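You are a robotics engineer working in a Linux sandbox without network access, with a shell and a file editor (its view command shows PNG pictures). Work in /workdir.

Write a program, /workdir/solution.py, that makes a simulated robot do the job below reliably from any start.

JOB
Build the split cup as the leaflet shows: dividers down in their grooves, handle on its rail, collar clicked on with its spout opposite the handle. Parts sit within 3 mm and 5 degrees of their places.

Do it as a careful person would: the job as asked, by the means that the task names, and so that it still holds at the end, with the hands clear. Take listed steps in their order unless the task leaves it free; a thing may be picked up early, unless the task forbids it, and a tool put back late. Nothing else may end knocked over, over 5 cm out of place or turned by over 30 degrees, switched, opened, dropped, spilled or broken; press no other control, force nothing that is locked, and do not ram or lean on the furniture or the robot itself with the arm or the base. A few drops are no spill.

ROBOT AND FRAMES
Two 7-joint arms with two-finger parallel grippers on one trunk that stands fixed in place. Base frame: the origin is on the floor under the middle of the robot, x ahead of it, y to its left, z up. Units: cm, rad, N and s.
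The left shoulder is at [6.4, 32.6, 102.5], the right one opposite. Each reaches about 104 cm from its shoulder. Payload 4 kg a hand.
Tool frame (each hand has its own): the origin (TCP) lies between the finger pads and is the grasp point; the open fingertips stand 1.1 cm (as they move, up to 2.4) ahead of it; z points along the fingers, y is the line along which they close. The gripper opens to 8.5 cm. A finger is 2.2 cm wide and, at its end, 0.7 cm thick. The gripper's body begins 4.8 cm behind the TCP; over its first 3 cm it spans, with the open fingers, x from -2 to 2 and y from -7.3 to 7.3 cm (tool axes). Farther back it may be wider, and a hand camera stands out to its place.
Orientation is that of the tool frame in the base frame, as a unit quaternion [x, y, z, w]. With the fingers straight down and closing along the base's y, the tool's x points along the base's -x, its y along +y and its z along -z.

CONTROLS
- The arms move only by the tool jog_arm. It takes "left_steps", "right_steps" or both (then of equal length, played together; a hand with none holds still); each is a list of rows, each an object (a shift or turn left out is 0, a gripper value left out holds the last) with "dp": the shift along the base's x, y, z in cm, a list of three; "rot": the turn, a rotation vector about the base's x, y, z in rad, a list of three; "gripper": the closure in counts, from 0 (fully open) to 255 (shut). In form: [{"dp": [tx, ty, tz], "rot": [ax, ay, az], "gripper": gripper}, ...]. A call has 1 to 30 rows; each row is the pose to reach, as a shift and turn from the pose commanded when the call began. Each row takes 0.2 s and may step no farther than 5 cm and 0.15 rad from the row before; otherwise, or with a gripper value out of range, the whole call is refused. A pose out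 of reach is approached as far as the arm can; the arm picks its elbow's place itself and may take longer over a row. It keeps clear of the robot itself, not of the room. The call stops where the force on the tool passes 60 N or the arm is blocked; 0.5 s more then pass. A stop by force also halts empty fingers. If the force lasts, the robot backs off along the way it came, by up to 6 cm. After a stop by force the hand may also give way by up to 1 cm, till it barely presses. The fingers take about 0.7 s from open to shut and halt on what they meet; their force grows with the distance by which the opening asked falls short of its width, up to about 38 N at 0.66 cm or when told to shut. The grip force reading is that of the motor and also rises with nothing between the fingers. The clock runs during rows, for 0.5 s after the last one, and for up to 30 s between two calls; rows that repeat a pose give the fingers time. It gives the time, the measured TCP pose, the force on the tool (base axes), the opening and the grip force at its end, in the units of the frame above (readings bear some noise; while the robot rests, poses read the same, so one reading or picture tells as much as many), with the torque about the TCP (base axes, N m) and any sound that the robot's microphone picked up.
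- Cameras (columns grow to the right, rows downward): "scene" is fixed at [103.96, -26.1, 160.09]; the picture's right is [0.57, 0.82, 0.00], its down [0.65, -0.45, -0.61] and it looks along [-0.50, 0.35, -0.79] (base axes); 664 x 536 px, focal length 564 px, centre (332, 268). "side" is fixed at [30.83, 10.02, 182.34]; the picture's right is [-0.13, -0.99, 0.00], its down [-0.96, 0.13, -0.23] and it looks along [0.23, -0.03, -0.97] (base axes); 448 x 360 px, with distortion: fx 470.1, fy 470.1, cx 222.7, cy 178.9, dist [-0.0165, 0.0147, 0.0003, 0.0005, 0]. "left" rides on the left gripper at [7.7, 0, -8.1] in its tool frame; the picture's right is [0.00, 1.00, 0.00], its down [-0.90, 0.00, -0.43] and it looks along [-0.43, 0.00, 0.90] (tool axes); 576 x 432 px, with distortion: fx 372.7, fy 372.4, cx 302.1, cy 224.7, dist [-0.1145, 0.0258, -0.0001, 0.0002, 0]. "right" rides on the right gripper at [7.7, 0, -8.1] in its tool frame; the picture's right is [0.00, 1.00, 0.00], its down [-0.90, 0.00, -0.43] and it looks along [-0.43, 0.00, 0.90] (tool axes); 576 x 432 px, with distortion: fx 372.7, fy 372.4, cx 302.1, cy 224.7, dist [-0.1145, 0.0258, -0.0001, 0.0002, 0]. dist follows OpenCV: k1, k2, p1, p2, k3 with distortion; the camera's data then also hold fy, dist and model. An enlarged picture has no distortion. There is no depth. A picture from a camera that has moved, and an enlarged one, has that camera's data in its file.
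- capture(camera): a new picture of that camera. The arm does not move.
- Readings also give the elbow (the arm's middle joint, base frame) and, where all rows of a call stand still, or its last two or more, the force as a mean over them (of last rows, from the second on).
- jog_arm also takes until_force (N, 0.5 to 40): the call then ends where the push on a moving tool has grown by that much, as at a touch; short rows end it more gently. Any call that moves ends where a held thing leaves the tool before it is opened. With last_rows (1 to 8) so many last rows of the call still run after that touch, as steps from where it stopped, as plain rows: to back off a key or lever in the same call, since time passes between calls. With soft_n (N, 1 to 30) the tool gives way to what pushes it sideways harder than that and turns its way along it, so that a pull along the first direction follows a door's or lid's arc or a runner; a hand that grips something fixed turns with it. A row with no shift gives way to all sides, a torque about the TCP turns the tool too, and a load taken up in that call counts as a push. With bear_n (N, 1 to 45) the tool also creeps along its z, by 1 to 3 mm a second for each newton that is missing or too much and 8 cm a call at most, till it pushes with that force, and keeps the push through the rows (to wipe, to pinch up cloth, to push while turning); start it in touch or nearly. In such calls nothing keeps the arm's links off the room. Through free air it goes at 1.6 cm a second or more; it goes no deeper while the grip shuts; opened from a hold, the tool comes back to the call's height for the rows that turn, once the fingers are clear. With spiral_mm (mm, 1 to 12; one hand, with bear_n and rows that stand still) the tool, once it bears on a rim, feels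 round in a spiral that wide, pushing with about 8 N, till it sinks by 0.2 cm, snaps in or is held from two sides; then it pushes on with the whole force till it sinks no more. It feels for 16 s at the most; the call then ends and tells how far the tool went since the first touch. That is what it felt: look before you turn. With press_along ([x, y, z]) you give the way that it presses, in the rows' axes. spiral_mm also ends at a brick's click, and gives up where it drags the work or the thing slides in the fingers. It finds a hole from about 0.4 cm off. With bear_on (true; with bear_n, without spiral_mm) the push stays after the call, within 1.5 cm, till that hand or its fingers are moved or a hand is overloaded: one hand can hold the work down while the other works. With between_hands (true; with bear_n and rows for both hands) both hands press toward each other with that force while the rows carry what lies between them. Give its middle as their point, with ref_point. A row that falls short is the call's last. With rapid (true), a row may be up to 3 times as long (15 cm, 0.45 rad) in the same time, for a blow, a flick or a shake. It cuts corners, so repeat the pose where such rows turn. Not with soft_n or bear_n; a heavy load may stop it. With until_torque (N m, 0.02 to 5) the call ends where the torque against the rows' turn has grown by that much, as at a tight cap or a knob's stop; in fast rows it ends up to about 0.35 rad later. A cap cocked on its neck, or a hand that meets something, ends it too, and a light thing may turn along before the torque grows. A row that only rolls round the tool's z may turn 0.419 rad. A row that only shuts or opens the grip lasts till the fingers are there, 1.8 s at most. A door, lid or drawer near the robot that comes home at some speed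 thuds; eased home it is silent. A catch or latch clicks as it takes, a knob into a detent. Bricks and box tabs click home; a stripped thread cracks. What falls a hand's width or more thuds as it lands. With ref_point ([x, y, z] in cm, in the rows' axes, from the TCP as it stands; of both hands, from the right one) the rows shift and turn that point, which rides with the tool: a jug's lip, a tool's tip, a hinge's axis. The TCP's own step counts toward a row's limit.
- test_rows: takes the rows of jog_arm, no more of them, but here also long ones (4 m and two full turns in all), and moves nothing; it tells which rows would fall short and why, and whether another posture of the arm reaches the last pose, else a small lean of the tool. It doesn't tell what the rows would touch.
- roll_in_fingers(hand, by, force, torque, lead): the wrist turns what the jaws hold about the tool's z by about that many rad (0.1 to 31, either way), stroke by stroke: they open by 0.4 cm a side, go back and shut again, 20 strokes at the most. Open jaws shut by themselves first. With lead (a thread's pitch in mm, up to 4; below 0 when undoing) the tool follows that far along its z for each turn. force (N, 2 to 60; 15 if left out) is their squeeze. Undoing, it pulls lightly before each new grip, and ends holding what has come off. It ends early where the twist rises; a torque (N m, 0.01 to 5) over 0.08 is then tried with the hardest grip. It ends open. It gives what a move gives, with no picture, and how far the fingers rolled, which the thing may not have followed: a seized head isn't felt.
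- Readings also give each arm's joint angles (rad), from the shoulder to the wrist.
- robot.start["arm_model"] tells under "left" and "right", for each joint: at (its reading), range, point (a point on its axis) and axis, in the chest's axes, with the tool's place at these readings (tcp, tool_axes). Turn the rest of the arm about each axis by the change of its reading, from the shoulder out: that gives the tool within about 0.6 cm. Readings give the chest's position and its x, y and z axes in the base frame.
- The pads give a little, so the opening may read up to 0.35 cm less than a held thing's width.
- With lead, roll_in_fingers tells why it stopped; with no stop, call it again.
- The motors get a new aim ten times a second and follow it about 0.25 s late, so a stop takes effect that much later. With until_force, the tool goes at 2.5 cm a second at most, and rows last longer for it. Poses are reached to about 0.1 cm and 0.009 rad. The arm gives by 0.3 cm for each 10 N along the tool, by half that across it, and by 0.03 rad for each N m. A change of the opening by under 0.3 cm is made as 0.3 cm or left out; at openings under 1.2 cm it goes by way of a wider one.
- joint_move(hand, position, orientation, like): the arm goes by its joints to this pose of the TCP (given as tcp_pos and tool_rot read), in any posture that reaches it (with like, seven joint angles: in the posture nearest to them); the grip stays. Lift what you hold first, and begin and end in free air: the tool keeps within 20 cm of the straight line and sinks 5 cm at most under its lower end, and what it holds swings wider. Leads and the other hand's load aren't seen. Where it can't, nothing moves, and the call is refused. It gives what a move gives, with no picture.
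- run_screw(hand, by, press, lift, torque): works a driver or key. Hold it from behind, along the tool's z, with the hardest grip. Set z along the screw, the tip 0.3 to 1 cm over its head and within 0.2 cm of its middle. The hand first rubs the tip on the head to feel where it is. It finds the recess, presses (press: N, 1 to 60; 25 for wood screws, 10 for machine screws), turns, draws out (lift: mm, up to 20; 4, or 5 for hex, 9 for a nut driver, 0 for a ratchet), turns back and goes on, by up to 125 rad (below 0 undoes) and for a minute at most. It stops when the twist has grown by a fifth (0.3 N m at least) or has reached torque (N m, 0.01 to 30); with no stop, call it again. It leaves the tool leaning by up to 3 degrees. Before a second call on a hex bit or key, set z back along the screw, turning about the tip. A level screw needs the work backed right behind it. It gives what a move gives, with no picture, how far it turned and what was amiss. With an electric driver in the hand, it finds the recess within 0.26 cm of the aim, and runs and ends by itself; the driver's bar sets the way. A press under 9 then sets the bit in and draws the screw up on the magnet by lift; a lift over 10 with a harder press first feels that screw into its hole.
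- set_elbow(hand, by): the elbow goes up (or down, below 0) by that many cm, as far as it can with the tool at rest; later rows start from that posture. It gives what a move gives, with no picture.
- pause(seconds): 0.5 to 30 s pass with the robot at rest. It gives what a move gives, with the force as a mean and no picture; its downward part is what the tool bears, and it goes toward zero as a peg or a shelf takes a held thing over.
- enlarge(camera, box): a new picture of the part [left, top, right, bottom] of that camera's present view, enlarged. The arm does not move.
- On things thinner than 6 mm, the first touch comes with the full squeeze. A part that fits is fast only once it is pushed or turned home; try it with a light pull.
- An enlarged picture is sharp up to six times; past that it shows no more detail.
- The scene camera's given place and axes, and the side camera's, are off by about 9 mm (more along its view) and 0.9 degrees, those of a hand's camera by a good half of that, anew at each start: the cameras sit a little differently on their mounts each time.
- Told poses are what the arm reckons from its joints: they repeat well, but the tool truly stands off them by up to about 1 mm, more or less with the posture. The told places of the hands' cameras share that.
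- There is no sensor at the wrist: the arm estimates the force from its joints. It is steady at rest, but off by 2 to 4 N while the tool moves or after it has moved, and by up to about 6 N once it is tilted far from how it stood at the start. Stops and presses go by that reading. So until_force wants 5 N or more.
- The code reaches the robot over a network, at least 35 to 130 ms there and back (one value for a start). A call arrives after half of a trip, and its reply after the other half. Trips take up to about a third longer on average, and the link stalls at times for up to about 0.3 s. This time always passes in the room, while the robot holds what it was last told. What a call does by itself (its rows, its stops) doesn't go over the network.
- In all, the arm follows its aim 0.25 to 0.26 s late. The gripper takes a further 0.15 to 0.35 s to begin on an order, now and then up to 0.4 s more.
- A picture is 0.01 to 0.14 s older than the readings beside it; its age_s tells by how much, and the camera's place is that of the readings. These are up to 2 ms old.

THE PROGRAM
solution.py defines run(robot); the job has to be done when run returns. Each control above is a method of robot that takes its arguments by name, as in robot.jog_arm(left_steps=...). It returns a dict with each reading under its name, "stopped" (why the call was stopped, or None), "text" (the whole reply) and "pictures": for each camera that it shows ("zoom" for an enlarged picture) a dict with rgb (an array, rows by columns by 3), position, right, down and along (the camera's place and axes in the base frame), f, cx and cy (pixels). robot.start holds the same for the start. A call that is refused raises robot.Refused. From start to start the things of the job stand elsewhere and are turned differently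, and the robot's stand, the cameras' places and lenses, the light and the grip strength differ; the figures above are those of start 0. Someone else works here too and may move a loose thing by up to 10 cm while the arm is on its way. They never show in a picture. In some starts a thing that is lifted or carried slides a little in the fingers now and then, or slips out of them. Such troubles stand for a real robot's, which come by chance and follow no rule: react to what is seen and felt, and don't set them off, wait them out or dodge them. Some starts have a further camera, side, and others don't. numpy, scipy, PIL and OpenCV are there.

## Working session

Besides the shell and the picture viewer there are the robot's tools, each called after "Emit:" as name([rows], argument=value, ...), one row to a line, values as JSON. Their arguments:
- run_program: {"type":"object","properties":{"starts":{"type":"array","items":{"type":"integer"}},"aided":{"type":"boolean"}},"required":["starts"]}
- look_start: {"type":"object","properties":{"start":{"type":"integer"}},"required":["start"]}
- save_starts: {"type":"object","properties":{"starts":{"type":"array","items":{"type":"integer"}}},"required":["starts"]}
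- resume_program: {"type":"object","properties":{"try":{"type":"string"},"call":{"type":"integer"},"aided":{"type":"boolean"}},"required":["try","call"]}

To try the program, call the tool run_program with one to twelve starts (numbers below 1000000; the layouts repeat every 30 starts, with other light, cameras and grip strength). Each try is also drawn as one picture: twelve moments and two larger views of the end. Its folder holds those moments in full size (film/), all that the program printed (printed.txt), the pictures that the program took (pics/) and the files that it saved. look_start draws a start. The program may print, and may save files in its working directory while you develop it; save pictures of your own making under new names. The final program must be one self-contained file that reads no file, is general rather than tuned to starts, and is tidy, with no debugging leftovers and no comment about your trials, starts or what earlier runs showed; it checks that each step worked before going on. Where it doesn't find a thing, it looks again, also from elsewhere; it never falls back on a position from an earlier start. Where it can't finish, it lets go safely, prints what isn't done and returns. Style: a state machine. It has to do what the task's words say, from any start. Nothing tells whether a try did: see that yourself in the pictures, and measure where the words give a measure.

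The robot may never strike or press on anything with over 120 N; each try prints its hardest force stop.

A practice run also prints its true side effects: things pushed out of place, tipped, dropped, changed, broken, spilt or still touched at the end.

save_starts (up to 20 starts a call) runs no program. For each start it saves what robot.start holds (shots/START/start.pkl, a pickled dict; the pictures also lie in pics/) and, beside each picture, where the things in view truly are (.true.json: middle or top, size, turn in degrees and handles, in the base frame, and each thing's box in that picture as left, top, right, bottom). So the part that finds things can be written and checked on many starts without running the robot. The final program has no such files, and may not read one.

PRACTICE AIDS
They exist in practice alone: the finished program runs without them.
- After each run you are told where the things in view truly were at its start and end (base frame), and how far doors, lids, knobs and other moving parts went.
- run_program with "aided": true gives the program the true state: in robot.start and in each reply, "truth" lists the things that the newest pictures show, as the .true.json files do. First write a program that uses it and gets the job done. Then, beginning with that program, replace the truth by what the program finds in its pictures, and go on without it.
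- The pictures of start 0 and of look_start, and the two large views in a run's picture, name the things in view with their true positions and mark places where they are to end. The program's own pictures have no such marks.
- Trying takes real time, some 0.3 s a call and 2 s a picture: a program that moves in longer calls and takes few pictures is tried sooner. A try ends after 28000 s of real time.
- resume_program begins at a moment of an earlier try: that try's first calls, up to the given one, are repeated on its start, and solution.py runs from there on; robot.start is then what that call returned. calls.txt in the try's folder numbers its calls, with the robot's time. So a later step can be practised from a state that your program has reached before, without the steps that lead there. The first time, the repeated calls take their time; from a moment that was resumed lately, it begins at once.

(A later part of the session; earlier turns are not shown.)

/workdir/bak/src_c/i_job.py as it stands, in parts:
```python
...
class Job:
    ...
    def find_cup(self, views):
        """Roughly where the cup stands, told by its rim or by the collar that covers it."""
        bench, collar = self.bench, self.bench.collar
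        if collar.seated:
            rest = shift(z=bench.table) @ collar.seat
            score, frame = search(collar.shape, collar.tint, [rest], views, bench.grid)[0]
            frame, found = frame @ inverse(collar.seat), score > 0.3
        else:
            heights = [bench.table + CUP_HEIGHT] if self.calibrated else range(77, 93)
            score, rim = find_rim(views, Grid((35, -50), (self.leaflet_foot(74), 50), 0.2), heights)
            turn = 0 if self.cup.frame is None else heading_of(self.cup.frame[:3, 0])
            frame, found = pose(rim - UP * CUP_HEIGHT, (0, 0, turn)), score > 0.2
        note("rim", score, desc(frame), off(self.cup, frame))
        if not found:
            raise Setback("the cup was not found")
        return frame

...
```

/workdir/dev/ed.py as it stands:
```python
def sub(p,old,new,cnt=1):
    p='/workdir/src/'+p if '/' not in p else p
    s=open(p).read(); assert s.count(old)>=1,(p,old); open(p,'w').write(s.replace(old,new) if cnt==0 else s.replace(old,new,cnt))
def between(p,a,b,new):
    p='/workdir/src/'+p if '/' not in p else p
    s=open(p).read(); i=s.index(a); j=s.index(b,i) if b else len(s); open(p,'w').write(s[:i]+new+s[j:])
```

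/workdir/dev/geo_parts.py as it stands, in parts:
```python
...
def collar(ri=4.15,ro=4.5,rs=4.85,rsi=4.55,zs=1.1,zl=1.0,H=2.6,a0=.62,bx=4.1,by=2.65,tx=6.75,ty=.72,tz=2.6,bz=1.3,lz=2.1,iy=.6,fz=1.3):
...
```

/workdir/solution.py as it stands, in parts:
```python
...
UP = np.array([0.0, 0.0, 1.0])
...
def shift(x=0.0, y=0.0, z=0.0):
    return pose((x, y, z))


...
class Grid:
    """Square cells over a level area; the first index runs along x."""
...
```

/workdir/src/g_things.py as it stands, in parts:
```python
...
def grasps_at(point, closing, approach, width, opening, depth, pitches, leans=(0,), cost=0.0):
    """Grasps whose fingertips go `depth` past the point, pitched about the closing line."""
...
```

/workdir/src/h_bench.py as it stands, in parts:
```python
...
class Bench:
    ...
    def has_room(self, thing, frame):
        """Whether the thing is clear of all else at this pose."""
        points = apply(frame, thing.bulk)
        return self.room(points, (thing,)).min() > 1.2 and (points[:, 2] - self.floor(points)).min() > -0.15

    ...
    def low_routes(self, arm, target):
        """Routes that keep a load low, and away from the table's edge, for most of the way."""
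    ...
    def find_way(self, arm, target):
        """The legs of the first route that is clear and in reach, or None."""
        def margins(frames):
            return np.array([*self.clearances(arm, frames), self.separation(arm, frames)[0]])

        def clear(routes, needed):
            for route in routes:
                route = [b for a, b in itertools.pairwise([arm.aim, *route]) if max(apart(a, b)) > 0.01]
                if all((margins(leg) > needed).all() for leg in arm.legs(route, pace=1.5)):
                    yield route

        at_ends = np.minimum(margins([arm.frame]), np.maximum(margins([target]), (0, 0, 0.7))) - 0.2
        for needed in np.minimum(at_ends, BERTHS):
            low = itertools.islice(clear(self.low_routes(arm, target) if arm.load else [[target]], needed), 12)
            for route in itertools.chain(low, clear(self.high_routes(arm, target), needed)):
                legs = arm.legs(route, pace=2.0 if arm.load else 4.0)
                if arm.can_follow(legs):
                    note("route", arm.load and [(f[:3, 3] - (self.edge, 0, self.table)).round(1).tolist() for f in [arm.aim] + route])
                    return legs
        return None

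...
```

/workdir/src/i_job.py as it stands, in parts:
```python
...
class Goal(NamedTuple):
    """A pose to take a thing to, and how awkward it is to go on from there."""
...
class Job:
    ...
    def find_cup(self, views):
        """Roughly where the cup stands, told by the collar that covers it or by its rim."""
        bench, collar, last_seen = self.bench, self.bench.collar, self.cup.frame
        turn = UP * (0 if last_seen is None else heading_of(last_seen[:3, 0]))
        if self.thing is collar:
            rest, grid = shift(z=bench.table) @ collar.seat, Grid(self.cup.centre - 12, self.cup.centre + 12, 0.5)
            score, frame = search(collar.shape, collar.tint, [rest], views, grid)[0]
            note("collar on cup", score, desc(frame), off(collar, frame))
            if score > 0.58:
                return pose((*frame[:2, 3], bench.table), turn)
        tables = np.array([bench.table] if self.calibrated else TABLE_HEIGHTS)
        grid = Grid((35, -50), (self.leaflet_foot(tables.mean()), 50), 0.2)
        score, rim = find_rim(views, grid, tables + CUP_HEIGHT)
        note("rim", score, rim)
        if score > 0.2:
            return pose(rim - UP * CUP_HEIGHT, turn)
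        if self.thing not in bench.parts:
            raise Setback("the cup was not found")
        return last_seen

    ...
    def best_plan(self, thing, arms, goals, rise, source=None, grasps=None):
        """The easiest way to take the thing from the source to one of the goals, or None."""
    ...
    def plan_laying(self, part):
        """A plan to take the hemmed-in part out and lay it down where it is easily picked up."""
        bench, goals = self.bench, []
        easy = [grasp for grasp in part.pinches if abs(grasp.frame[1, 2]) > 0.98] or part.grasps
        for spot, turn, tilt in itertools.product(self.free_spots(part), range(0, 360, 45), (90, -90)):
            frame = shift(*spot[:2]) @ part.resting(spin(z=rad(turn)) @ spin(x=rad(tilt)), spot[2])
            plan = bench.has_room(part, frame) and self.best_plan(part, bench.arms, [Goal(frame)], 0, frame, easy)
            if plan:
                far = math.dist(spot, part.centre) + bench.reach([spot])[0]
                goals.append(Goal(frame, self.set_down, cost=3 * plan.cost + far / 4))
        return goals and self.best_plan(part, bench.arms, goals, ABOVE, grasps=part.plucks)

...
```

```bash
cd /workdir; cat src/g_things.py src/f_arm.py
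```

```text
# ---------------------------------------------------------------- the things of the job

@dataclass(eq=False)
class Grasp:
    """A tool pose in a thing's frame; `held` is that pose once the fingers have squared it."""

    frame: np.ndarray
    held: np.ndarray
    width: float
    opening: float
    cost: float

    @property
    def tips(self):
        return self.frame @ shift(z=fingertip(self.width))


def grasps_at(point, closing, approach, width, opening, depth, pitches, leans=(0,), cost=0.0):
    """Grasps whose fingertips go `depth` past the point, pitched about the closing line."""
    result = []
    for flip, pitch, lean in itertools.product((1, -1), pitches, leans):
        y, z = flip * np.array(closing, float), np.array(approach, float)
        pad = pose(point, rotvec(np.c_[np.cross(y, z), y, z]))
        tool = spin(y=rad(pitch)) @ shift(z=depth - fingertip(width))
        result.append(Grasp(pad @ spin(x=rad(lean)) @ tool, pad @ tool, width, opening,
                            cost + (pitch / 20) ** 2 + (lean / 4) ** 2))
    return result


@dataclass(eq=False)
class Thing:
    name: str
    tint: str
    shape: Shape
    grasps: list
    seat: np.ndarray = None  # its place in the cup's frame; the cup's own is on the table
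    entry: float = 0.0  # how far above its seat it first meets the cup
    standoff: float = 0.0  # how far it keeps off the cup's wall on the way there
    drop: float = 0.0  # how far above its seat the fingers have to let go of it
    twins: tuple = (np.eye(4),)  # the turns that leave it looking the same
    lies: tuple = (np.eye(4),)  # the ways in which it can rest, standing first
    pinches: list = ()  # grasps that lift it when it has fallen over, to hand it to the other hand
    plucks: list = ()  # grasps that only move it out of a tight spot
    frame: np.ndarray = None  # where it was last seen
    missed: tuple = ()  # where it was looked for in vain, or could not be taken
    seated: bool = False

    def __post_init__(self):
        corners = self.shape.corners()
        self.model = [Edges(self.shape)]
        self.middle = (corners.min(0) + corners.max(0)) / 2
        self.box = np.array(list(itertools.product(*zip(corners.min(0), corners.max(0)))))
        self.outline = self.shape.points[::max(1, len(self.shape.points) // 60)]
        cells = self.middle + list(itertools.product(range(-5, 6), repeat=3))
        self.bulk = np.vstack([self.outline, cells[self.shape.distance(cells) < 0]])

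    @property
    def centre(self):
        return apply(self.frame, self.middle)

    def resting(self, turned, z):
        """The pose, turned like this, that is centred on the origin and rests at height z."""
        x, y, _ = apply(turned, self.middle)
        return shift(-x, -y, z - apply(turned, self.shape.corners())[:, 2].min()) @ turned

    def distinct(self, frames):
        """The first few of the poses that are turned clearly apart from each other."""
        kept = []
        for frame in frames:
            if len(kept) < 10 and all(apart(frame @ twin, other)[1] > rad(20)
                                      for twin in self.twins for other in kept):
                kept.append(frame)
        return kept


def make_cup():
    grasps = []
    for angle in (90, 75, 105, -90, -75, -105):
        out = toward(rad(angle))
        wall = out * (CUP_INNER + CUP_OUTER) / 2 + UP * (CUP_HEIGHT - 1)
        grasps += grasps_at(wall, out, -UP, 0.4, 1.5, 1.3, (0, 12, -12, 24, -24),
                            cost=abs(abs(angle) - 90) / 30)
    return Thing("cup", "white", cup_shape(), grasps)


def flat_pinches(x, z, closing, width, rolls=(0,), cost=0.0):
    """Grasps over two opposite edges of a lying divider, centred on this point of its face.

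    The hand is always pitched, so that the pads' corners get down beside the thin edges.
    """
    pinches = []
    for face, pitch, roll in itertools.product((1, -1), (10, -10, 20, -20, 30, -30), rolls):
        axes, span = spin(z=rad(roll))[:3, :3], width * math.cos(rad(roll))
        point = (x, face * (DIVIDER_HALF + FINGER_HALF * math.sin(rad(abs(pitch)))), z)
        pinches += grasps_at(point, axes @ closing, -face * axes[:, 1], span, min(span + 0.9, OPEN),
                             width / 2 * math.sin(rad(abs(roll))), (pitch,),
                             cost=cost + (abs(pitch) - 10) / 8 + abs(roll) / 3)
    return pinches


def tab_grasps():
    """Grasps over the tab's faces or edges; in a tight spot, only its very end is taken."""
    tab, thickness, across = UP * (DIVIDER_HEIGHT - 1.1), 2 * DIVIDER_HALF, 2 * TAB_HALF
    grasps = grasps_at(tab, (0, 1, 0), -UP, thickness, 2.0, 1.2, (0, 10, -10, 20, -20))
    grasps += grasps_at(tab, (1, 0, 0), -UP, across, 4.2, 1.1, (0, 8, -8, 16, -16, 24, -24), cost=1.5)
    for aside in (0, 0.7, -0.7):
        grasps += grasps_at(tab + (1.5 * aside, 0, 0), (0, 1, 0), -UP, thickness, 1.4, 0.3,
                            (0, 20, -20, 40, -40), (0, 10, -10), cost=4 + abs(aside))
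        grasps += grasps_at(tab + (0, aside, 0), (1, 0, 0), -UP, across, 3.5, 0.3,
                            (0, 16, -16, 32, -32, 45, -45), (0, 10, -10), cost=5 + abs(aside))
    return grasps


def side_pinches(width):
    """Grasps of a fallen divider over both its sides, or over its faces at one side."""
    pinches = []
    for z, cost in ((3.5, 0), (1.8, 0.6), (5.2, 0.6), (6.9, 1.5)):
        pinches += flat_pinches(0, z, (1, 0, 0), width, (0, 15, -15), cost)
        for k in (1, -1):
            pinches += grasps_at((k * (width / 2 - 1.1), 0, z), (0, 1, 0), (-k, 0, 0), 2 * DIVIDER_HALF,
                                 2.0, 0.0, (0, 15, -15, 30, -30), (0, 15, -15), cost)
    return pinches


def leaves_tab_free(pinch):
    return pinch.tips[2, 3] < 6 and apply(pinch.frame, HAND_CAMERA)[2] < DIVIDER_HEIGHT + 2


def end_pinches(width):
    """Grasps of a fallen divider from foot to shoulder, over its tab's edges or over its faces at the foot."""
    pinches = flat_pinches(0, DIVIDER_HEIGHT - 1.1, (1, 0, 0), 2 * TAB_HALF, cost=2)
    for k in (1, -1):
        pinches += flat_pinches(k * (TAB_HALF + FINGER_HALF + 0.25), DIVIDER_SHOULDER / 2, UP,
                                DIVIDER_SHOULDER, cost=1)
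    pinches += grasps_at(UP * 1.1, (0, 1, 0), UP, 2 * DIVIDER_HALF, 2.0, 0.0, (0, 20, -20), (0, 15, -15))
    return [pinch for pinch in pinches if abs(pinch.frame[0, 3]) < width / 2 - 0.3]


def make_divider(colour, side):
    width = DIVIDER_WIDTHS[colour]
    sides = side_pinches(width)
    lies = [spin(x=rad(tilt)) for tilt in (0, 90, 25, 50, 72, 108)]
    lies += [spin(x=rad(90)) @ spin(z=rad(roll)) for roll in (20, -20, 55, -55)]
    lies += [spin(y=rad(turn)) for turn in (25, 55, 90)]
    return Thing(f"{colour} divider", colour, divider_shape(colour), tab_grasps(),
                 seat=shift(y=side * GROOVES[colour], z=CUP_FLOOR), entry=CUP_HEIGHT - CUP_FLOOR,
                 twins=(np.eye(4), spin(z=math.pi)), lies=tuple(lies),
                 pinches=list(filter(leaves_tab_free, sides)), plucks=sides + end_pinches(width))


def make_handle():
    grasps = grasps_at((2.3, 0, 3.9), (0, 1, 0), -UP, 1.6, 3.4, 1.3,
                       (0, 10, -10, 20, -20, 30, -30, 45, -45), (0, 5, -5, 10, -10))
    grasps += grasps_at((1.65, 0, 3.8), (1, 0, 0), -UP, 4.2, 6.0, 1.0, (0, 15, -15, 30, -30), cost=1)
    grasps += grasps_at((0.1, 0, 4.2), (0, 1, 0), -UP, 2.08, 3.6, 0.8, (45, -45), cost=2)
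    for side, slant in itertools.product((1, -1), (25, 35, 45, 55, 65)):
        approach = np.array([0, -side * math.sin(rad(slant)), -math.cos(rad(slant))])
        grasps += grasps_at((1.65, 0, 3.0) - approach * 0.9, (1, 0, 0), approach, 4.2, 5.6, 0.6, (0,),
                            cost=2 + abs(slant - 45) / 20)
    pitches, leans, ends = (0, 15, -15, 30, -30), (0, 10, -10, 20, -20), []
    for k in (1, -1):
        for x, z, closing, width in ((1.65, 2.5, (1, 0, 0), 4.2), (1.65, 2.5, UP, 4.9), (3.35, 2.5, (1, 0, 0), 0.9),
                                     (0.05, 2.5, (1, 0, 0), 1.0)):
            ends += grasps_at((x, -0.35 * k, z), closing, (0, k, 0), width, width + 1.0, 0.4, pitches, leans)
        ends += grasps_at((1.65 - 1.4 * k, 0, 2.5), (0, 1, 0), (k, 0, 0), 1.84 + 0.24 * k, 3.4, 0.8, pitches, leans)
    over = shift(z=HANDLE_HEIGHT) @ spin(x=math.pi)
    return Thing("handle", "purple", handle_shape(), grasps, seat=shift(RAIL_X, 0, RAIL_FOOT),
                 entry=RAIL_TOP - RAIL_FOOT, standoff=0.3, twins=(np.eye(4), over),
                 lies=(np.eye(4), spin(x=rad(90)), spin(y=rad(90)), spin(y=rad(-90))), plucks=ends)


def make_collar():
    grasps = []
    for angle in (180, 160, 200, 140, 220, 120, 240, 60, 300):
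        out = toward(rad(angle))
        for pitch in (0, 10, -10, 20, -20):
            point = out * 4.4 + UP * (1.4 + FINGER_HALF * math.sin(rad(abs(pitch))))
            grasps += grasps_at(point, out, -UP, 0.9, 2.2, 0.8, (pitch,), cost=abs(angle - 180) / 60)
    return Thing("collar", "grey", collar_shape(), grasps, entry=COLLAR_SKIRT, drop=0.55,
                 seat=shift(z=CUP_HEIGHT - COLLAR_SKIRT) @ spin(z=math.pi))


def collar_presses(angle):
    """Poses of the shut hand, leaning outward, with its tips on the collar's wall at this angle."""
    touch = toward(angle) * COLLAR_OUTER + UP * COLLAR_HEIGHT
    return [(tool_down(touch, angle + math.pi, rad(lean)) @ spin(x=rad(tilt))
             @ shift(y=-0.65 * np.sign(tilt), z=-fingertip(SHUT)), ((lean - 18) / 10) ** 2 + (tilt / 15) ** 2)
            for lean in (13, 18, 25) for tilt in (0, 10, -10, 20, -20, 30, -30)]
# ---------------------------------------------------------------- the arms

UPPER_ARM, FOREARM, WRIST_TO_TCP = 42.08, 31.44, 30.95
REACH, LEAST_BEND, MOST_BEND, MOST_ROLL = 72.8, 0.28, 1.95, 2.85
OPEN, SHUT, FINGER_HALF = 8.52, 0.0, 1.1
BACK_OFF = 4.0


class Setback(Exception):
    """A step did not work out; the state machine looks again and tries anew."""


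class NoWay(Setback):
    """No clear route leads to where an arm should go."""


class Link:
    """The robot and its latest readings."""

    def __init__(self, robot):
        self.robot = robot
        self.readings = robot.start
        self.snapped = False

    def call(self, control, **arguments):
        try:
            reply = getattr(self.robot, control)(**arguments)
        except self.robot.Refused as refusal:
            raise Setback(f"{control} was refused: {refusal}") from refusal
        if "t" in reply:
            self.readings = reply
        self.snapped |= any(line.startswith("heard") and ("snap" in line or "click" in line)
                            for line in reply["text"].splitlines())
        return reply


class Arm:
    def __init__(self, link, name):
        self.link, self.name = link, name
        start = link.robot.start
        self.side = 1 if name == "left" else -1
        self.shoulder = np.add(start["chest position"], start["arm_model"][name]["point"][1])
        self.mount = Mount()
        self.lens = start["pictures"][name]
        self.tool_to_camera = inverse(self.frame) @ View(self.lens, self.mount).told
        self.aim = self.frame  # the pose last commanded
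        self.load = self.grasp = self.in_hand = self.least_gap = self.taken_from = None

    def reading(self, key):
        return np.array(self.link.readings[f"{self.name}_{key}"], float)

    @property
    def frame(self):
        return pose(self.reading("tcp_pos"), Rotation.from_quat(self.reading("tool_rot")).as_rotvec())

    @property
    def gap(self):
        return float(self.reading("finger_gap"))

    def bearing(self, point):
        return heading_of(point - self.shoulder)

    def limbs(self, frame):
        """Elbow, at its highest, and wrist at a tool pose."""
        wrist = apply(frame, (0, 0, -WRIST_TO_TCP))
        stretch, line = np.linalg.norm(wrist - self.shoulder), unit(wrist - self.shoulder)
        along = min((UPPER_ARM ** 2 - FOREARM ** 2 + stretch ** 2) / (2 * stretch), UPPER_ARM - 0.01)
        across = unit(UP - line * line[2]) * math.sqrt(UPPER_ARM ** 2 - along ** 2)
        return self.shoulder + line * along + across, wrist

    def hand_at(self, frames, gap=None):
        """Spheres that cover the hand, and points on its load, at all these tool poses."""
        spheres = hand_spheres(self.gap if gap is None else gap)
        if self.load:
            points = apply(self.in_hand, self.load.bulk)
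            spheres = np.vstack([spheres, np.c_[points, np.zeros(len(points))]])
        return np.concatenate([np.c_[apply(frame, spheres[:, :3]), spheres[:, 3]] for frame in frames])

    def limb_spheres(self, elbow, wrist):
        points = np.vstack([np.linspace(self.shoulder, elbow, 7), np.linspace(elbow, wrist, 7)])
        return np.c_[points, np.full(len(points), 6.0)]

    def posture(self, frame):
        """Wrist's distance from the shoulder, its bend and its roll (0 in mid-range) at a pose."""
        elbow, wrist = self.limbs(frame)
        forearm = unit(wrist - elbow) @ frame[:3, :3]
        return np.linalg.norm(wrist - self.shoulder), math.acos(forearm[2]), -heading_of(forearm)

    def strain(self, frame):
        """0 for an easy pose, rising to 1 at the arm's limits and beyond 1 past them."""
        stretch, bend, roll = self.posture(frame)
        return max(0.0, 1 + (stretch - REACH) / 4, 1 + (28 - stretch) / 4,
                   1 + (LEAST_BEND - bend) / 0.25, 1 + (bend - MOST_BEND) / 0.25,
                   1 + (abs(roll) - MOST_ROLL) / 0.4)

    def within_reach(self, frame):
        """The pose, drawn level toward the shoulder as far as the arm needs."""
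        *level, rise = apply(frame, (0, 0, -WRIST_TO_TCP)) - self.shoulder
        excess = math.hypot(*level) - math.sqrt(max(0, (REACH - 0.5) ** 2 - rise ** 2))
        return pose(-max(0, excess) * toward(heading_of(level))) @ frame

    def legs(self, waypoints, pace):
        """The poses of each leg of a route, the hand twisting the way round that the wrist allows."""
        legs, start, roll = [], self.aim, self.side * self.reading("joint angles")[6]
        roll += wrap(self.posture(start)[2] - roll)
        for target in waypoints:
            ways = []
            for turns in (0, 1, -1):
                poses = straight(start, target, pace, turns)
                rolls = np.unwrap([self.posture(frame)[2] for frame in [start] + poses])
                ways.append((poses, roll + rolls[-1] - rolls[0]))
            poses, roll = min(ways, key=lambda way: max(abs(way[1]), math.pi))
            legs.append(poses)
            start = target
        return legs

    def rows(self, poses):
        rows, last = [], np.zeros(3)
        for frame in poses:
            turn = rotvec(frame @ inverse(self.aim))
            last = min((turn + 2 * math.pi * k * unit(turn) for k in (0, -1, 1)),
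                       key=lambda same: np.linalg.norm(same - last))
            rows.append({"dp": (frame[:3, 3] - self.aim[:3, 3]).tolist(), "rot": last.tolist()})
        return {f"{self.name}_steps": rows}

    def can_follow(self, legs):
        """Whether all poses are in reach without the wrist passing through its straight posture."""
        if not legs:
            return True
        stretches, bends, _ = zip(*map(self.posture, sum(legs, [self.aim])))
        if min(bends) < min(LEAST_BEND, bends[0], bends[-1]) - 0.05 or max(stretches) > REACH + 1.5:
            return False
        poses = [frame for leg in legs for frame in leg[::-5][::-1]]
        return "every row is in reach" in self.link.call("test_rows", **self.rows(poses[-30:]))["text"]

    def follow(self, poses, **options):
        """Runs the poses as rows. Returns whether the arm was stopped on the way."""
        for first in range(0, len(poses), 20):
            chunk = poses[first:first + 20]
            reply = self.link.call("jog_arm", **self.rows(chunk), **options)
            distance, angle = apart(self.frame, chunk[-1])
            cut_short = reply["stopped"] or "out of reach" in reply["text"]
            adrift = not options and (distance > 0.17 or angle > 0.014)
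            self.aim = self.frame if cut_short or adrift else chunk[-1]
            self.check_load(reply["stopped"] or "")
            if cut_short:
                return bool(reply["stopped"])
        return False

    def check_load(self, stop):
        if self.load:
            self.load.frame = self.frame @ self.in_hand
            if self.gap < self.least_gap or "left the tool" in stop:
                lost, self.load = self.load, None
                raise Setback(f"the {lost.name} has slipped out of the fingers")

    def go(self, poses):
        """Runs the poses through free air and makes sure that the tool is at the last one."""
        target = poses[-1]
        stopped = self.follow(poses)
        if not stopped and self.aim is not target and apart(self.frame, target)[0] < 1.5:
            stopped = self.follow(straight(self.aim, target, 1.0))
        distance, angle = apart(self.frame, target)
        if stopped or distance > 0.5 or angle > 0.04:
            raise Setback(f"the {self.name} arm did not get to {target[:3, 3].round()}")

    def move(self, target, pace=4.0):
        self.go(straight(self.aim, target, pace))

    def feel(self, target, force, pace=0.5):
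        """Moves until the push has grown by `force`. Returns whether it met something."""
        return self.follow(straight(self.aim, target, pace), until_force=force)

    def raise_elbow(self):
        sag = self.limbs(self.frame)[0][2] - self.reading("elbow")[2]
        if sag > 3:
            self.link.call("set_elbow", hand=self.name, by=float(sag))

    def unfold(self):
        position, orientation = [40, 24 * self.side, 110], [0, 1, 0, 0]
        self.link.call("joint_move", hand=self.name, position=position, orientation=orientation,
                       like=[0.2 * self.side, 0.3, -0.2, 1.4, 0.1, 1.45, 2.6])
        self.aim = tool_down(position, 0)

    def grip(self, gap):
        counts = round(np.interp(gap, (0, 0.56, 1.85, 5.24, OPEN), (255, 240, 200, 100, 0)))
        self.link.call("jog_arm", **{f"{self.name}_steps": [{"gripper": counts}] * 3})

    def back_off(self):
        self.move(self.within_reach(self.aim @ shift(z=-BACK_OFF)), pace=1.5)

    def release(self):
        self.load = None
        self.grip(self.gap + 1.0)
        self.back_off()

    def box_round(self, points):
        """The part of the camera's view, in its pixels, that holds these points."""
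        local = apply(inverse(self.frame @ self.tool_to_camera @ self.mount.error), points)
        flat = np.clip(local[:, :2] / np.maximum(local[:, 2:], 1.0), -1, 1)
        squared = (flat ** 2).sum(1, keepdims=True)
        k1, k2 = self.lens.get("dist", (0, 0))[:2]
        pixels = self.lens["f"] * flat * (1 + k1 * squared + k2 * squared ** 2)
        pixels += (self.lens["cx"], self.lens["cy"])
        full = np.array(self.lens["rgb"].shape[1::-1], float)
        low, high = np.clip(pixels.min(0), 0, full), np.clip(pixels.max(0), 0, full)
        size = full * np.clip(((high - low) / full).max(), 1 / 6, 1)
        corner = np.clip((low + high - size) / 2, 0, full - size)
        return [int(v) for v in (*corner, *(corner + size))]

    def picture(self, points=None):
        """An enlarged picture of these points, or of the whole view."""
        height, width = self.lens["rgb"].shape[:2]
        box = [0, 0, width, height] if points is None else self.box_round(points)
        return self.link.call("enlarge", camera=self.name, box=box)["pictures"]["zoom"]
```

```bash
cd /workdir/dev; python3 - <<'E'
from ed import *
sub('g_things.py','"""Grasps of a fallen divider from foot to shoulder, over its tab\'s edges or over its faces at the foot."""','"""Grasps of a fallen divider from foot to shoulder, over its tab\'s edges or by the foot\'s faces."""')
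sub('g_things.py','''        for x, z, closing, width in ((1.65, 2.5, (1, 0, 0), 4.2), (1.65, 2.5, UP, 4.9), (3.35, 2.5, (1, 0, 0), 0.9),
                                     (0.05, 2.5, (1, 0, 0), 1.0)):
            ends += grasps_at((x, -0.35 * k, z), closing, (0, k, 0), width, width + 1.0, 0.4, pitches, leans)
        ends += grasps_at((1.65 - 1.4 * k, 0, 2.5), (0, 1, 0), (k, 0, 0), 1.84 + 0.24 * k, 3.4, 0.8, pitches, leans)
''','''        for x, closing, width in ((1.65, (1, 0, 0), 4.2), (1.65, UP, 4.9), (3.35, (1, 0, 0), 0.9),
                                  (0.05, (1, 0, 0), 1.0)):
            ends += grasps_at((x, -0.35 * k, 2.5), closing, (0, k, 0), width, width + 1, 0.4, pitches, leans)
        ends += grasps_at((1.65 - 1.4 * k, 0, 2.5), (0, 1, 0), (k, 0, 0), 1.84 + 0.24 * k, 3.4, 0.8,
                          pitches, leans)
''')
sub('h_bench.py','''            low = itertools.islice(clear(self.low_routes(arm, target) if arm.load else [[target]], needed), 12)
''','''            direct = self.low_routes(arm, target) if arm.load else [[target]]
            low = itertools.islice(clear(direct, needed), 12)
''')
sub('i_job.py','''            rest, grid = shift(z=bench.table) @ collar.seat, Grid(self.cup.centre - 12, self.cup.centre + 12, 0.5)
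''','''            rest = shift(z=bench.table) @ collar.seat
            grid = Grid(self.cup.centre - 12, self.cup.centre + 12, 0.5)
''')
sub('i_job.py','''            plan = bench.has_room(part, frame) and self.best_plan(part, bench.arms, [Goal(frame)], 0, frame, easy)
            if plan:
''','''            if not bench.has_room(part, frame):
                continue
            plan = self.best_plan(part, bench.arms, [Goal(frame)], 0, frame, easy)
            if plan:
''')
E
cd ..; python3 dev/tidy.py; cp -r src bak/src_r; cp solution.py bak/tidy_r.py; sed -n 1,330p solution.py
```

```text
2261 lines
"""Builds the split cup: two teal dividers, two pink ones, the handle, and last the collar.

Things are measured by fitting edge models to the pictures of the hands' cameras. One hand sets
each part in while the other hand's camera watches; both hands press the collar until it clicks.
After any setback, such as a thing that was moved or has slipped, the bench is surveyed anew.
The state machine is the class Job. Lengths are in cm, angles in rad and forces in N.
"""

import contextlib
import itertools
import math
from dataclasses import dataclass
from typing import NamedTuple

import cv2
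import numpy as np
from scipy import ndimage
from scipy.spatial import ConvexHull
from scipy.spatial.distance import cdist
from scipy.spatial.transform import Rotation


# ---------------------------------------------------------------- poses

rad = math.radians
UP = np.array([0.0, 0.0, 1.0])


def unit(v):
    return v / max(np.linalg.norm(v), 1e-12)


def wrap(angle):
    return (angle + math.pi) % (2 * math.pi) - math.pi


def rotvec(matrix):
    return Rotation.from_matrix(matrix[:3, :3]).as_rotvec()


def pose(position=(0, 0, 0), turn=(0, 0, 0)):
    """4x4 pose from a position and a rotation vector."""
    result = np.eye(4)
    result[:3, :3] = Rotation.from_rotvec(np.array(turn, float)).as_matrix()
    result[:3, 3] = position
    return result


def spin(x=0.0, y=0.0, z=0.0):
    return pose(turn=(x, y, z))


def shift(x=0.0, y=0.0, z=0.0):
    return pose((x, y, z))


def inverse(frame):
    return np.linalg.inv(frame)


def apply(frame, points):
    return np.asarray(points, float) @ frame[:3, :3].T + frame[:3, 3]


def apart(a, b):
    """Distance and angle between two poses."""
    return np.linalg.norm(a[:3, 3] - b[:3, 3]), np.linalg.norm(rotvec(inverse(a) @ b))


def heading_of(v):
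    return math.atan2(v[1], v[0])


def toward(angle):
    return np.array([math.cos(angle), math.sin(angle), 0.0])


def angle_between(a, b):
    return math.atan2(np.linalg.norm(np.cross(a, b)), np.dot(a, b))


def swing(a, b):
    """Rotation vector of the shortest turn from direction a to direction b."""
    return unit(np.cross(a, b)) * angle_between(a, b)


def straight(start, target, pace, turns=0):
    """Poses, one for each row, that lead to the target, with so many whole twists on top."""
    lean = swing(start[:3, 2], target[:3, 2])
    twist = rotvec(inverse(pose(turn=lean) @ start) @ target)[2] + 2 * math.pi * turns
    travel = target[:3, 3] - start[:3, 3]
    turning = math.hypot(twist, np.linalg.norm(lean))
    count = max(1, math.ceil(max(np.linalg.norm(travel) / pace, turning / 0.13)))
    return [pose(start[:3, 3] + travel * s, lean * s) @ pose(turn=rotvec(start)) @ spin(z=twist * s)
            for s in np.arange(1, count + 1) / count]


def tool_down(position, heading, pitch=0.0):
    """Fingers down, the camera facing `heading`; pitch swings the fingers that way."""
    return pose(position, (0, 0, heading)) @ spin(y=math.pi - pitch)


# ---------------------------------------------------------------- shapes

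class Shape:
    """A thing as convex solids, which hide what lies behind them, and sampled edges."""

    def __init__(self, channel=(0.33, 0.34, 0.33), outline_only=False):
        self.channel = np.array(channel, np.float32)
        self.outline_only = outline_only
        self.solids = []
        self.planes = np.zeros((0, 8, 4))
        self.points = np.zeros((0, 3))
        self.tangents = np.zeros((0, 3))
        self.dark_sides = np.zeros((0, 3))
        self.radii = np.zeros(0)
        self.groups = np.zeros(0, int)

    def solid(self, corners):
        corners = np.array(corners, float)
        planes = np.unique(ConvexHull(corners).equations.round(6), axis=0)
        self.solids.append(corners)
        self.planes = np.concatenate([self.planes, np.resize(planes, (1, 8, 4))])

    def box(self, xs, ys, zs):
        self.solid(list(itertools.product(xs, ys, zs)))

    def tube(self, radii, zs, start=0.0, end=2 * math.pi, pieces=24):
        for a, b in itertools.pairwise(np.linspace(start, end, pieces + 1)):
            self.solid([toward(t) * r + UP * z for t in (a, b) for r in radii for z in zs])

    def samples(self, points, tangents, dark_sides, radius, group):
        self.points = np.vstack([self.points, points])
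        self.tangents = np.vstack([self.tangents, np.broadcast_to(tangents, points.shape)])
        self.dark_sides = np.vstack([self.dark_sides, np.broadcast_to(dark_sides, points.shape)])
        self.radii = np.r_[self.radii, np.full(len(points), radius)]
        self.groups = np.r_[self.groups, np.full(len(points), group)]

    def line(self, a, b, count, radius=0.0, group=0, dark_side=(0, 0, 0)):
        """A straight edge; `radius` is that of its rounding, about the line from a to b."""
        a, b = np.array(a, float), np.array(b, float)
        share = (np.arange(count)[:, None] + 1) / (count + 1)
        self.samples(a + (b - a) * share, unit(b - a), dark_side, radius, group)

    def arc(self, r, z, count, start=0.0, end=2 * math.pi, group=0, dark_side=0):
        """A round edge; dark_side is 1 where it is darker outside, -1 inside, 0 either."""
        t = start + (end - start) * (np.arange(count) + 0.5) / count
        radial = np.c_[np.cos(t), np.sin(t), np.zeros(count)]
        self.samples(radial * r + UP * z, np.cross(UP, radial), radial * dark_side, 0.0, group)

    def prism(self, outline, along, counts, radius=0.0):
        """The edges of a closed outline swept by the vector `along`."""
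        outline = np.array(outline, float)
        for a, b, count in zip(outline, np.roll(outline, -1, 0), counts):
            self.line(a, b, count, radius)
            self.line(a + along, b + along, count, radius)
            self.line(a, a + along, round(np.linalg.norm(along) * 2.5), radius)

    def crossed(self, eye, points, until):
        """Whether each ray from eye to its point, up to that share of its length, meets a solid."""
        normals, offsets = self.planes[..., :3].reshape(-1, 3), self.planes[..., 3].ravel()
        start = normals @ eye + offsets
        rate = (points - eye) @ normals.T
        rate[np.abs(rate) < 1e-9] = 1e-9
        cut = -start / rate
        grid = (len(points), len(self.planes), 8)
        enter = np.where(rate < 0, cut, 0.0).reshape(grid).max(2)
        leave = np.where(rate > 0, cut, np.inf).reshape(grid).min(2)
        return (enter < np.minimum(leave, np.reshape(until, (-1, 1)))).any(1)

    def distance(self, points):
        """Distance of each point from the nearest solid (a lower bound; negative inside)."""
        normals, offsets = self.planes[..., :3].reshape(-1, 3), self.planes[..., 3].ravel()
        by_faces = (points @ normals.T + offsets).reshape(len(points), -1, 8).max(2)
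        low, high = np.array([(solid.min(0), solid.max(0)) for solid in self.solids]).swapaxes(0, 1)
        by_box = np.linalg.norm(points[:, None] - np.clip(points[:, None], low, high), axis=2)
        return np.where(by_box > 0, np.maximum(by_faces, by_box), by_faces).min(1)

    def corners(self):
        return np.concatenate(self.solids)


# The cup's origin is the middle of its foot; its x points at the rail.
CUP_INNER, CUP_OUTER, CUP_HEIGHT, CUP_FLOOR = 4.19, 4.48, 8.5, 0.4
CUP_DARK = 3.0  # below this height, nothing inside the cup can be made out
GROOVES = {"teal": 0.9, "pink": 2.6}
RAIL_X, RAIL_FOOT, RAIL_TOP = 5.05, 1.43, 6.55
RIM, OUTER_RIM, RIBS, RAIL = range(4)
DIVIDER_HEIGHT, DIVIDER_SHOULDER, DIVIDER_HALF, TAB_HALF = 10.6, 7.9, 0.11, 1.3
DIVIDER_WIDTHS = {"teal": 8.0, "pink": 6.2}
HANDLE_HEIGHT = 5.0
COLLAR_INNER, COLLAR_OUTER, COLLAR_SKIRT, COLLAR_HEIGHT = 4.1, 4.42, 1.2, 2.6
BODY, SPOUT = range(2)
HAND_CAMERA = (8.2, 0, -9.2)  # the middle of its body, in the tool frame
CHANNELS = {"teal": (-1, 0, 1), "pink": (1, -2, 1), "purple": (0, -1, 1)}


def cup_shape():
    shape = Shape()
    shape.tube((CUP_INNER, CUP_OUTER), (0, CUP_HEIGHT))
    shape.tube((0, CUP_OUTER), (0, CUP_DARK), pieces=8)
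    shape.arc(CUP_INNER, CUP_HEIGHT, 90, group=RIM, dark_side=-1)
    shape.arc(CUP_OUTER, CUP_HEIGHT, 60, group=OUTER_RIM, dark_side=1)
    for mirror in itertools.product((1, -1), (1, -1), (1,)):
        m = np.array(mirror)
        for (groove, end), side in itertools.product(zip(GROOVES.values(), (3.49, 2.59)), (1, -1)):
            near, far = groove + side * 0.145, groove + side * 0.355
            wall = math.sqrt(CUP_INNER ** 2 - far ** 2)
            section = ((near, CUP_FLOOR), (far, CUP_FLOOR), (near, 7.7), (far, 8.27))
            shape.solid([m * (x, y, z) for x in (end, wall) for y, z in section])
            for y, z in section[2:]:
                shape.line(m * (end, y, CUP_DARK), m * (end, y, z), 6, group=RIBS)
                shape.line(m * (end, y, z), m * (wall, y, z), 2, group=RIBS)
    shape.box((4.9, 5.2), (-0.7, 0.7), (RAIL_FOOT, 6.3))
    shape.box((4.4, 4.9), (-0.25, 0.25), (RAIL_FOOT, 6.3))
    shape.box((4.4, 5.62), (-1.04, 1.04), (0.93, RAIL_FOOT))
    for side in (-1, 1):
        for x in (4.9, 5.2):
            shape.line((x, 0.7 * side, RAIL_FOOT), (x, 0.7 * side, 6.3), 16, group=RAIL)
        shape.line((4.5, 1.04 * side, RAIL_FOOT), (5.62, 1.04 * side, RAIL_FOOT), 4, group=RAIL)
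    shape.line((5.62, -1.04, 0.93), (5.62, 1.04, 0.93), 7, group=RAIL)
    return shape


def divider_shape(colour):
    """Origin at the middle of the lower edge, x along the width."""
    shape = Shape(CHANNELS[colour], outline_only=True)
    w, t, tab = DIVIDER_WIDTHS[colour] / 2, DIVIDER_HALF, TAB_HALF
    low, top = DIVIDER_SHOULDER, DIVIDER_HEIGHT
    shape.box((-w, w), (-t, t), (0, low))
    shape.box((-tab, tab), (-t, t), (low, top))
    for y in (-t, t):
        for k in (1, -1):
            shape.line((k * w, y, 0.3), (k * w, y, low), 18)
            shape.line((k * w, y, low), (k * tab, y, low), 7)
            shape.line((k * tab, y, low), (k * tab, y, top - 0.3), 6)
        shape.line((0.2 - w, y, 0), (w - 0.2, y, 0), 14)
        shape.line((0.3 - tab, y, top), (tab - 0.3, y, top), 6)
    return shape


def handle_shape():
    """Origin at the lower end of the slot, x toward the loop."""
    shape = Shape(CHANNELS["purple"], outline_only=True)
    height, rounding = (0, HANDLE_HEIGHT), 0.12
    for k in (1, -1):
        shape.box((-0.45, 0.2), (0.74 * k, 1.04 * k), height)
        shape.box((-0.45, -0.2), (0.33 * k, 0.74 * k), height)
    shape.box((0.2, 0.52), (-1.04, 1.04), height)
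    half = [(-0.2, 0.33), (-0.45, 0.33), (-0.45, 1.04), (0.52, 1.04)]
    outline = [(x, y, 0) for x, y in half] + [(x, -y, 0) for x, y in half[::-1]]
    shape.prism(outline, UP * HANDLE_HEIGHT, (0, 3, 4, 8, 4, 3, 0, 0))
    loop = ((0.52, 0.18), (3.66, 0.18), (3.66, 4.82), (0.52, 4.82),
            (0.52, 4.38), (3.0, 4.38), (3.0, 0.62), (0.52, 0.62))
    for xs, zs in (((0.52, 3.66), (0.18, 0.62)), ((0.52, 3.66), (4.38, 4.82)),
                   ((3.0, 3.66), (0.18, 4.82))):
        shape.box(xs, (-0.675, 0.675), zs)
    shape.prism([(x, -0.675, z) for x, z in loop], np.array([0, 1.35, 0]),
                (10, 14, 10, 0, 6, 8, 6, 0), rounding)
    return shape


def collar_shape():
    """Origin in the middle of the skirt's lower end, x toward the spout."""
    shape = Shape((1, 0, 0))
    inner, outer, skirt, flange, top = COLLAR_INNER, COLLAR_OUTER, COLLAR_SKIRT, 1.53, COLLAR_HEIGHT
    gap, tip, lip = (0.62, 2 * math.pi - 0.62), 6.79, 1.92
    shape.tube((4.58, 4.85), (0.04, skirt))
    shape.tube((inner, 4.83), (skirt, flange))
    shape.tube((inner, outer), (flange, top), *gap, 20)
    shape.solid([(inner, y, z) for y in (-2.2, 2.2) for z in (skirt, flange)]
                + [(tip, y, z) for y in (-0.74, 0.74) for z in (lip, lip + 0.2)])
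    for k in (1, -1):
        shape.solid([(4, k * y, z) for y in (1.92, 2.67) for z in (skirt, top)]
                    + [(tip, k * y, z) for y in (0.43, 0.74) for z in (lip, top)])
        shape.line((4, k * 2.67, top), (tip, k * 0.74, top), 14, group=SPOUT)
        shape.line((4, k * 1.92, top), (tip, k * 0.43, top), 8, group=SPOUT)
        shape.line((4, k * 2.67, skirt), (tip, k * 0.74, lip), 8, group=SPOUT)
    shape.line((tip, -0.74, lip), (tip, 0.74, lip), 5, group=SPOUT)
    shape.arc(inner, top, 60, *gap)
    shape.arc(outer, top, 60, *gap)
    shape.arc(4.83, flange, 40, *gap)
    shape.arc(inner, skirt, 50)
    shape.arc(4.85, 0.04, 60, dark_side=-1)
    shape.arc(4.58, 0.04, 60, dark_side=1)
    return shape


def fingertip(gap):
    """How far the fingertips stand ahead of the TCP at this opening."""
    return 2.4 - 1.3 * (gap / 8.52) ** 2


def hand_shape(gap):
    """The hand in its tool frame, a little oversize, as it hides things from a camera."""
    shape, tip, half = Shape(), fingertip(gap), gap / 2
    for k in (1, -1):
        shape.box((-1.25, 1.25), (k * max(half - 0.08, 0), k * (half + 1.4)), (tip - 4, tip + 0.15))
        shape.solid([(x, k * y, z) for x in (-1.9, 1.9) for y, z in (
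            (half + 0.3, tip - 1.7), (half + 1.8, tip - 1.7), (half + 0.3, -7), (7.5, -5))])
    shape.box((-4.0, 4.0), (-4.5, 4.5), (-30, -7))
    return shape


def hand_spheres(gap):
    """The hand, its camera and the wrist as rows of x, y, z and radius in the tool frame."""
    tip, half = fingertip(gap), gap / 2
    spheres = [(x, k * (half + 0.37), tip - back, 0.42) for k in (1, -1)
               for x in (-0.75, 0, 0.75) for back in (0.4, 1.1, 1.8, 2.5)]
    for k in (1, -1):
        spheres += [(x, k * (half + 0.95), tip - back, 0.35)
                    for x in (-0.4, 0.4) for back in (0.65, 1.3, 2.0, 2.7)]
        spheres += [(0, k * (half + 1.2), tip - 4.2, 1.3), (0, k * (half + 2.2), tip - 5.2, 1.5),
                    (0, k * (half / 2 + 3.2), -4.5, 1.8)]
    spheres += [(0, y, -6.8, 2.0) for y in (-5.3, -2.6, 0, 2.6, 5.3)]
    spheres += [(0, 0, z, 4.7) for z in (-12, -17, -22, -27, -31)]
    spheres += [(*HAND_CAMERA, 3.1), (5.5, 0, -12, 2.0), (6, 0, -18, 4.5)]
    return np.array(spheres)


# ---------------------------------------------------------------- pictures and model fitting

class View:
    """An undistorted picture with its camera's told pose and the bodies that may hide things."""

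    def __init__(self, picture, mount, blockers=()):
        axes = np.stack([picture["right"], picture["down"], picture["along"]], 1)
        self.told = pose(picture["position"], rotvec(axes))
        self.rgb = np.asarray(picture["rgb"], np.float32)
        self.f = picture["f"]
```

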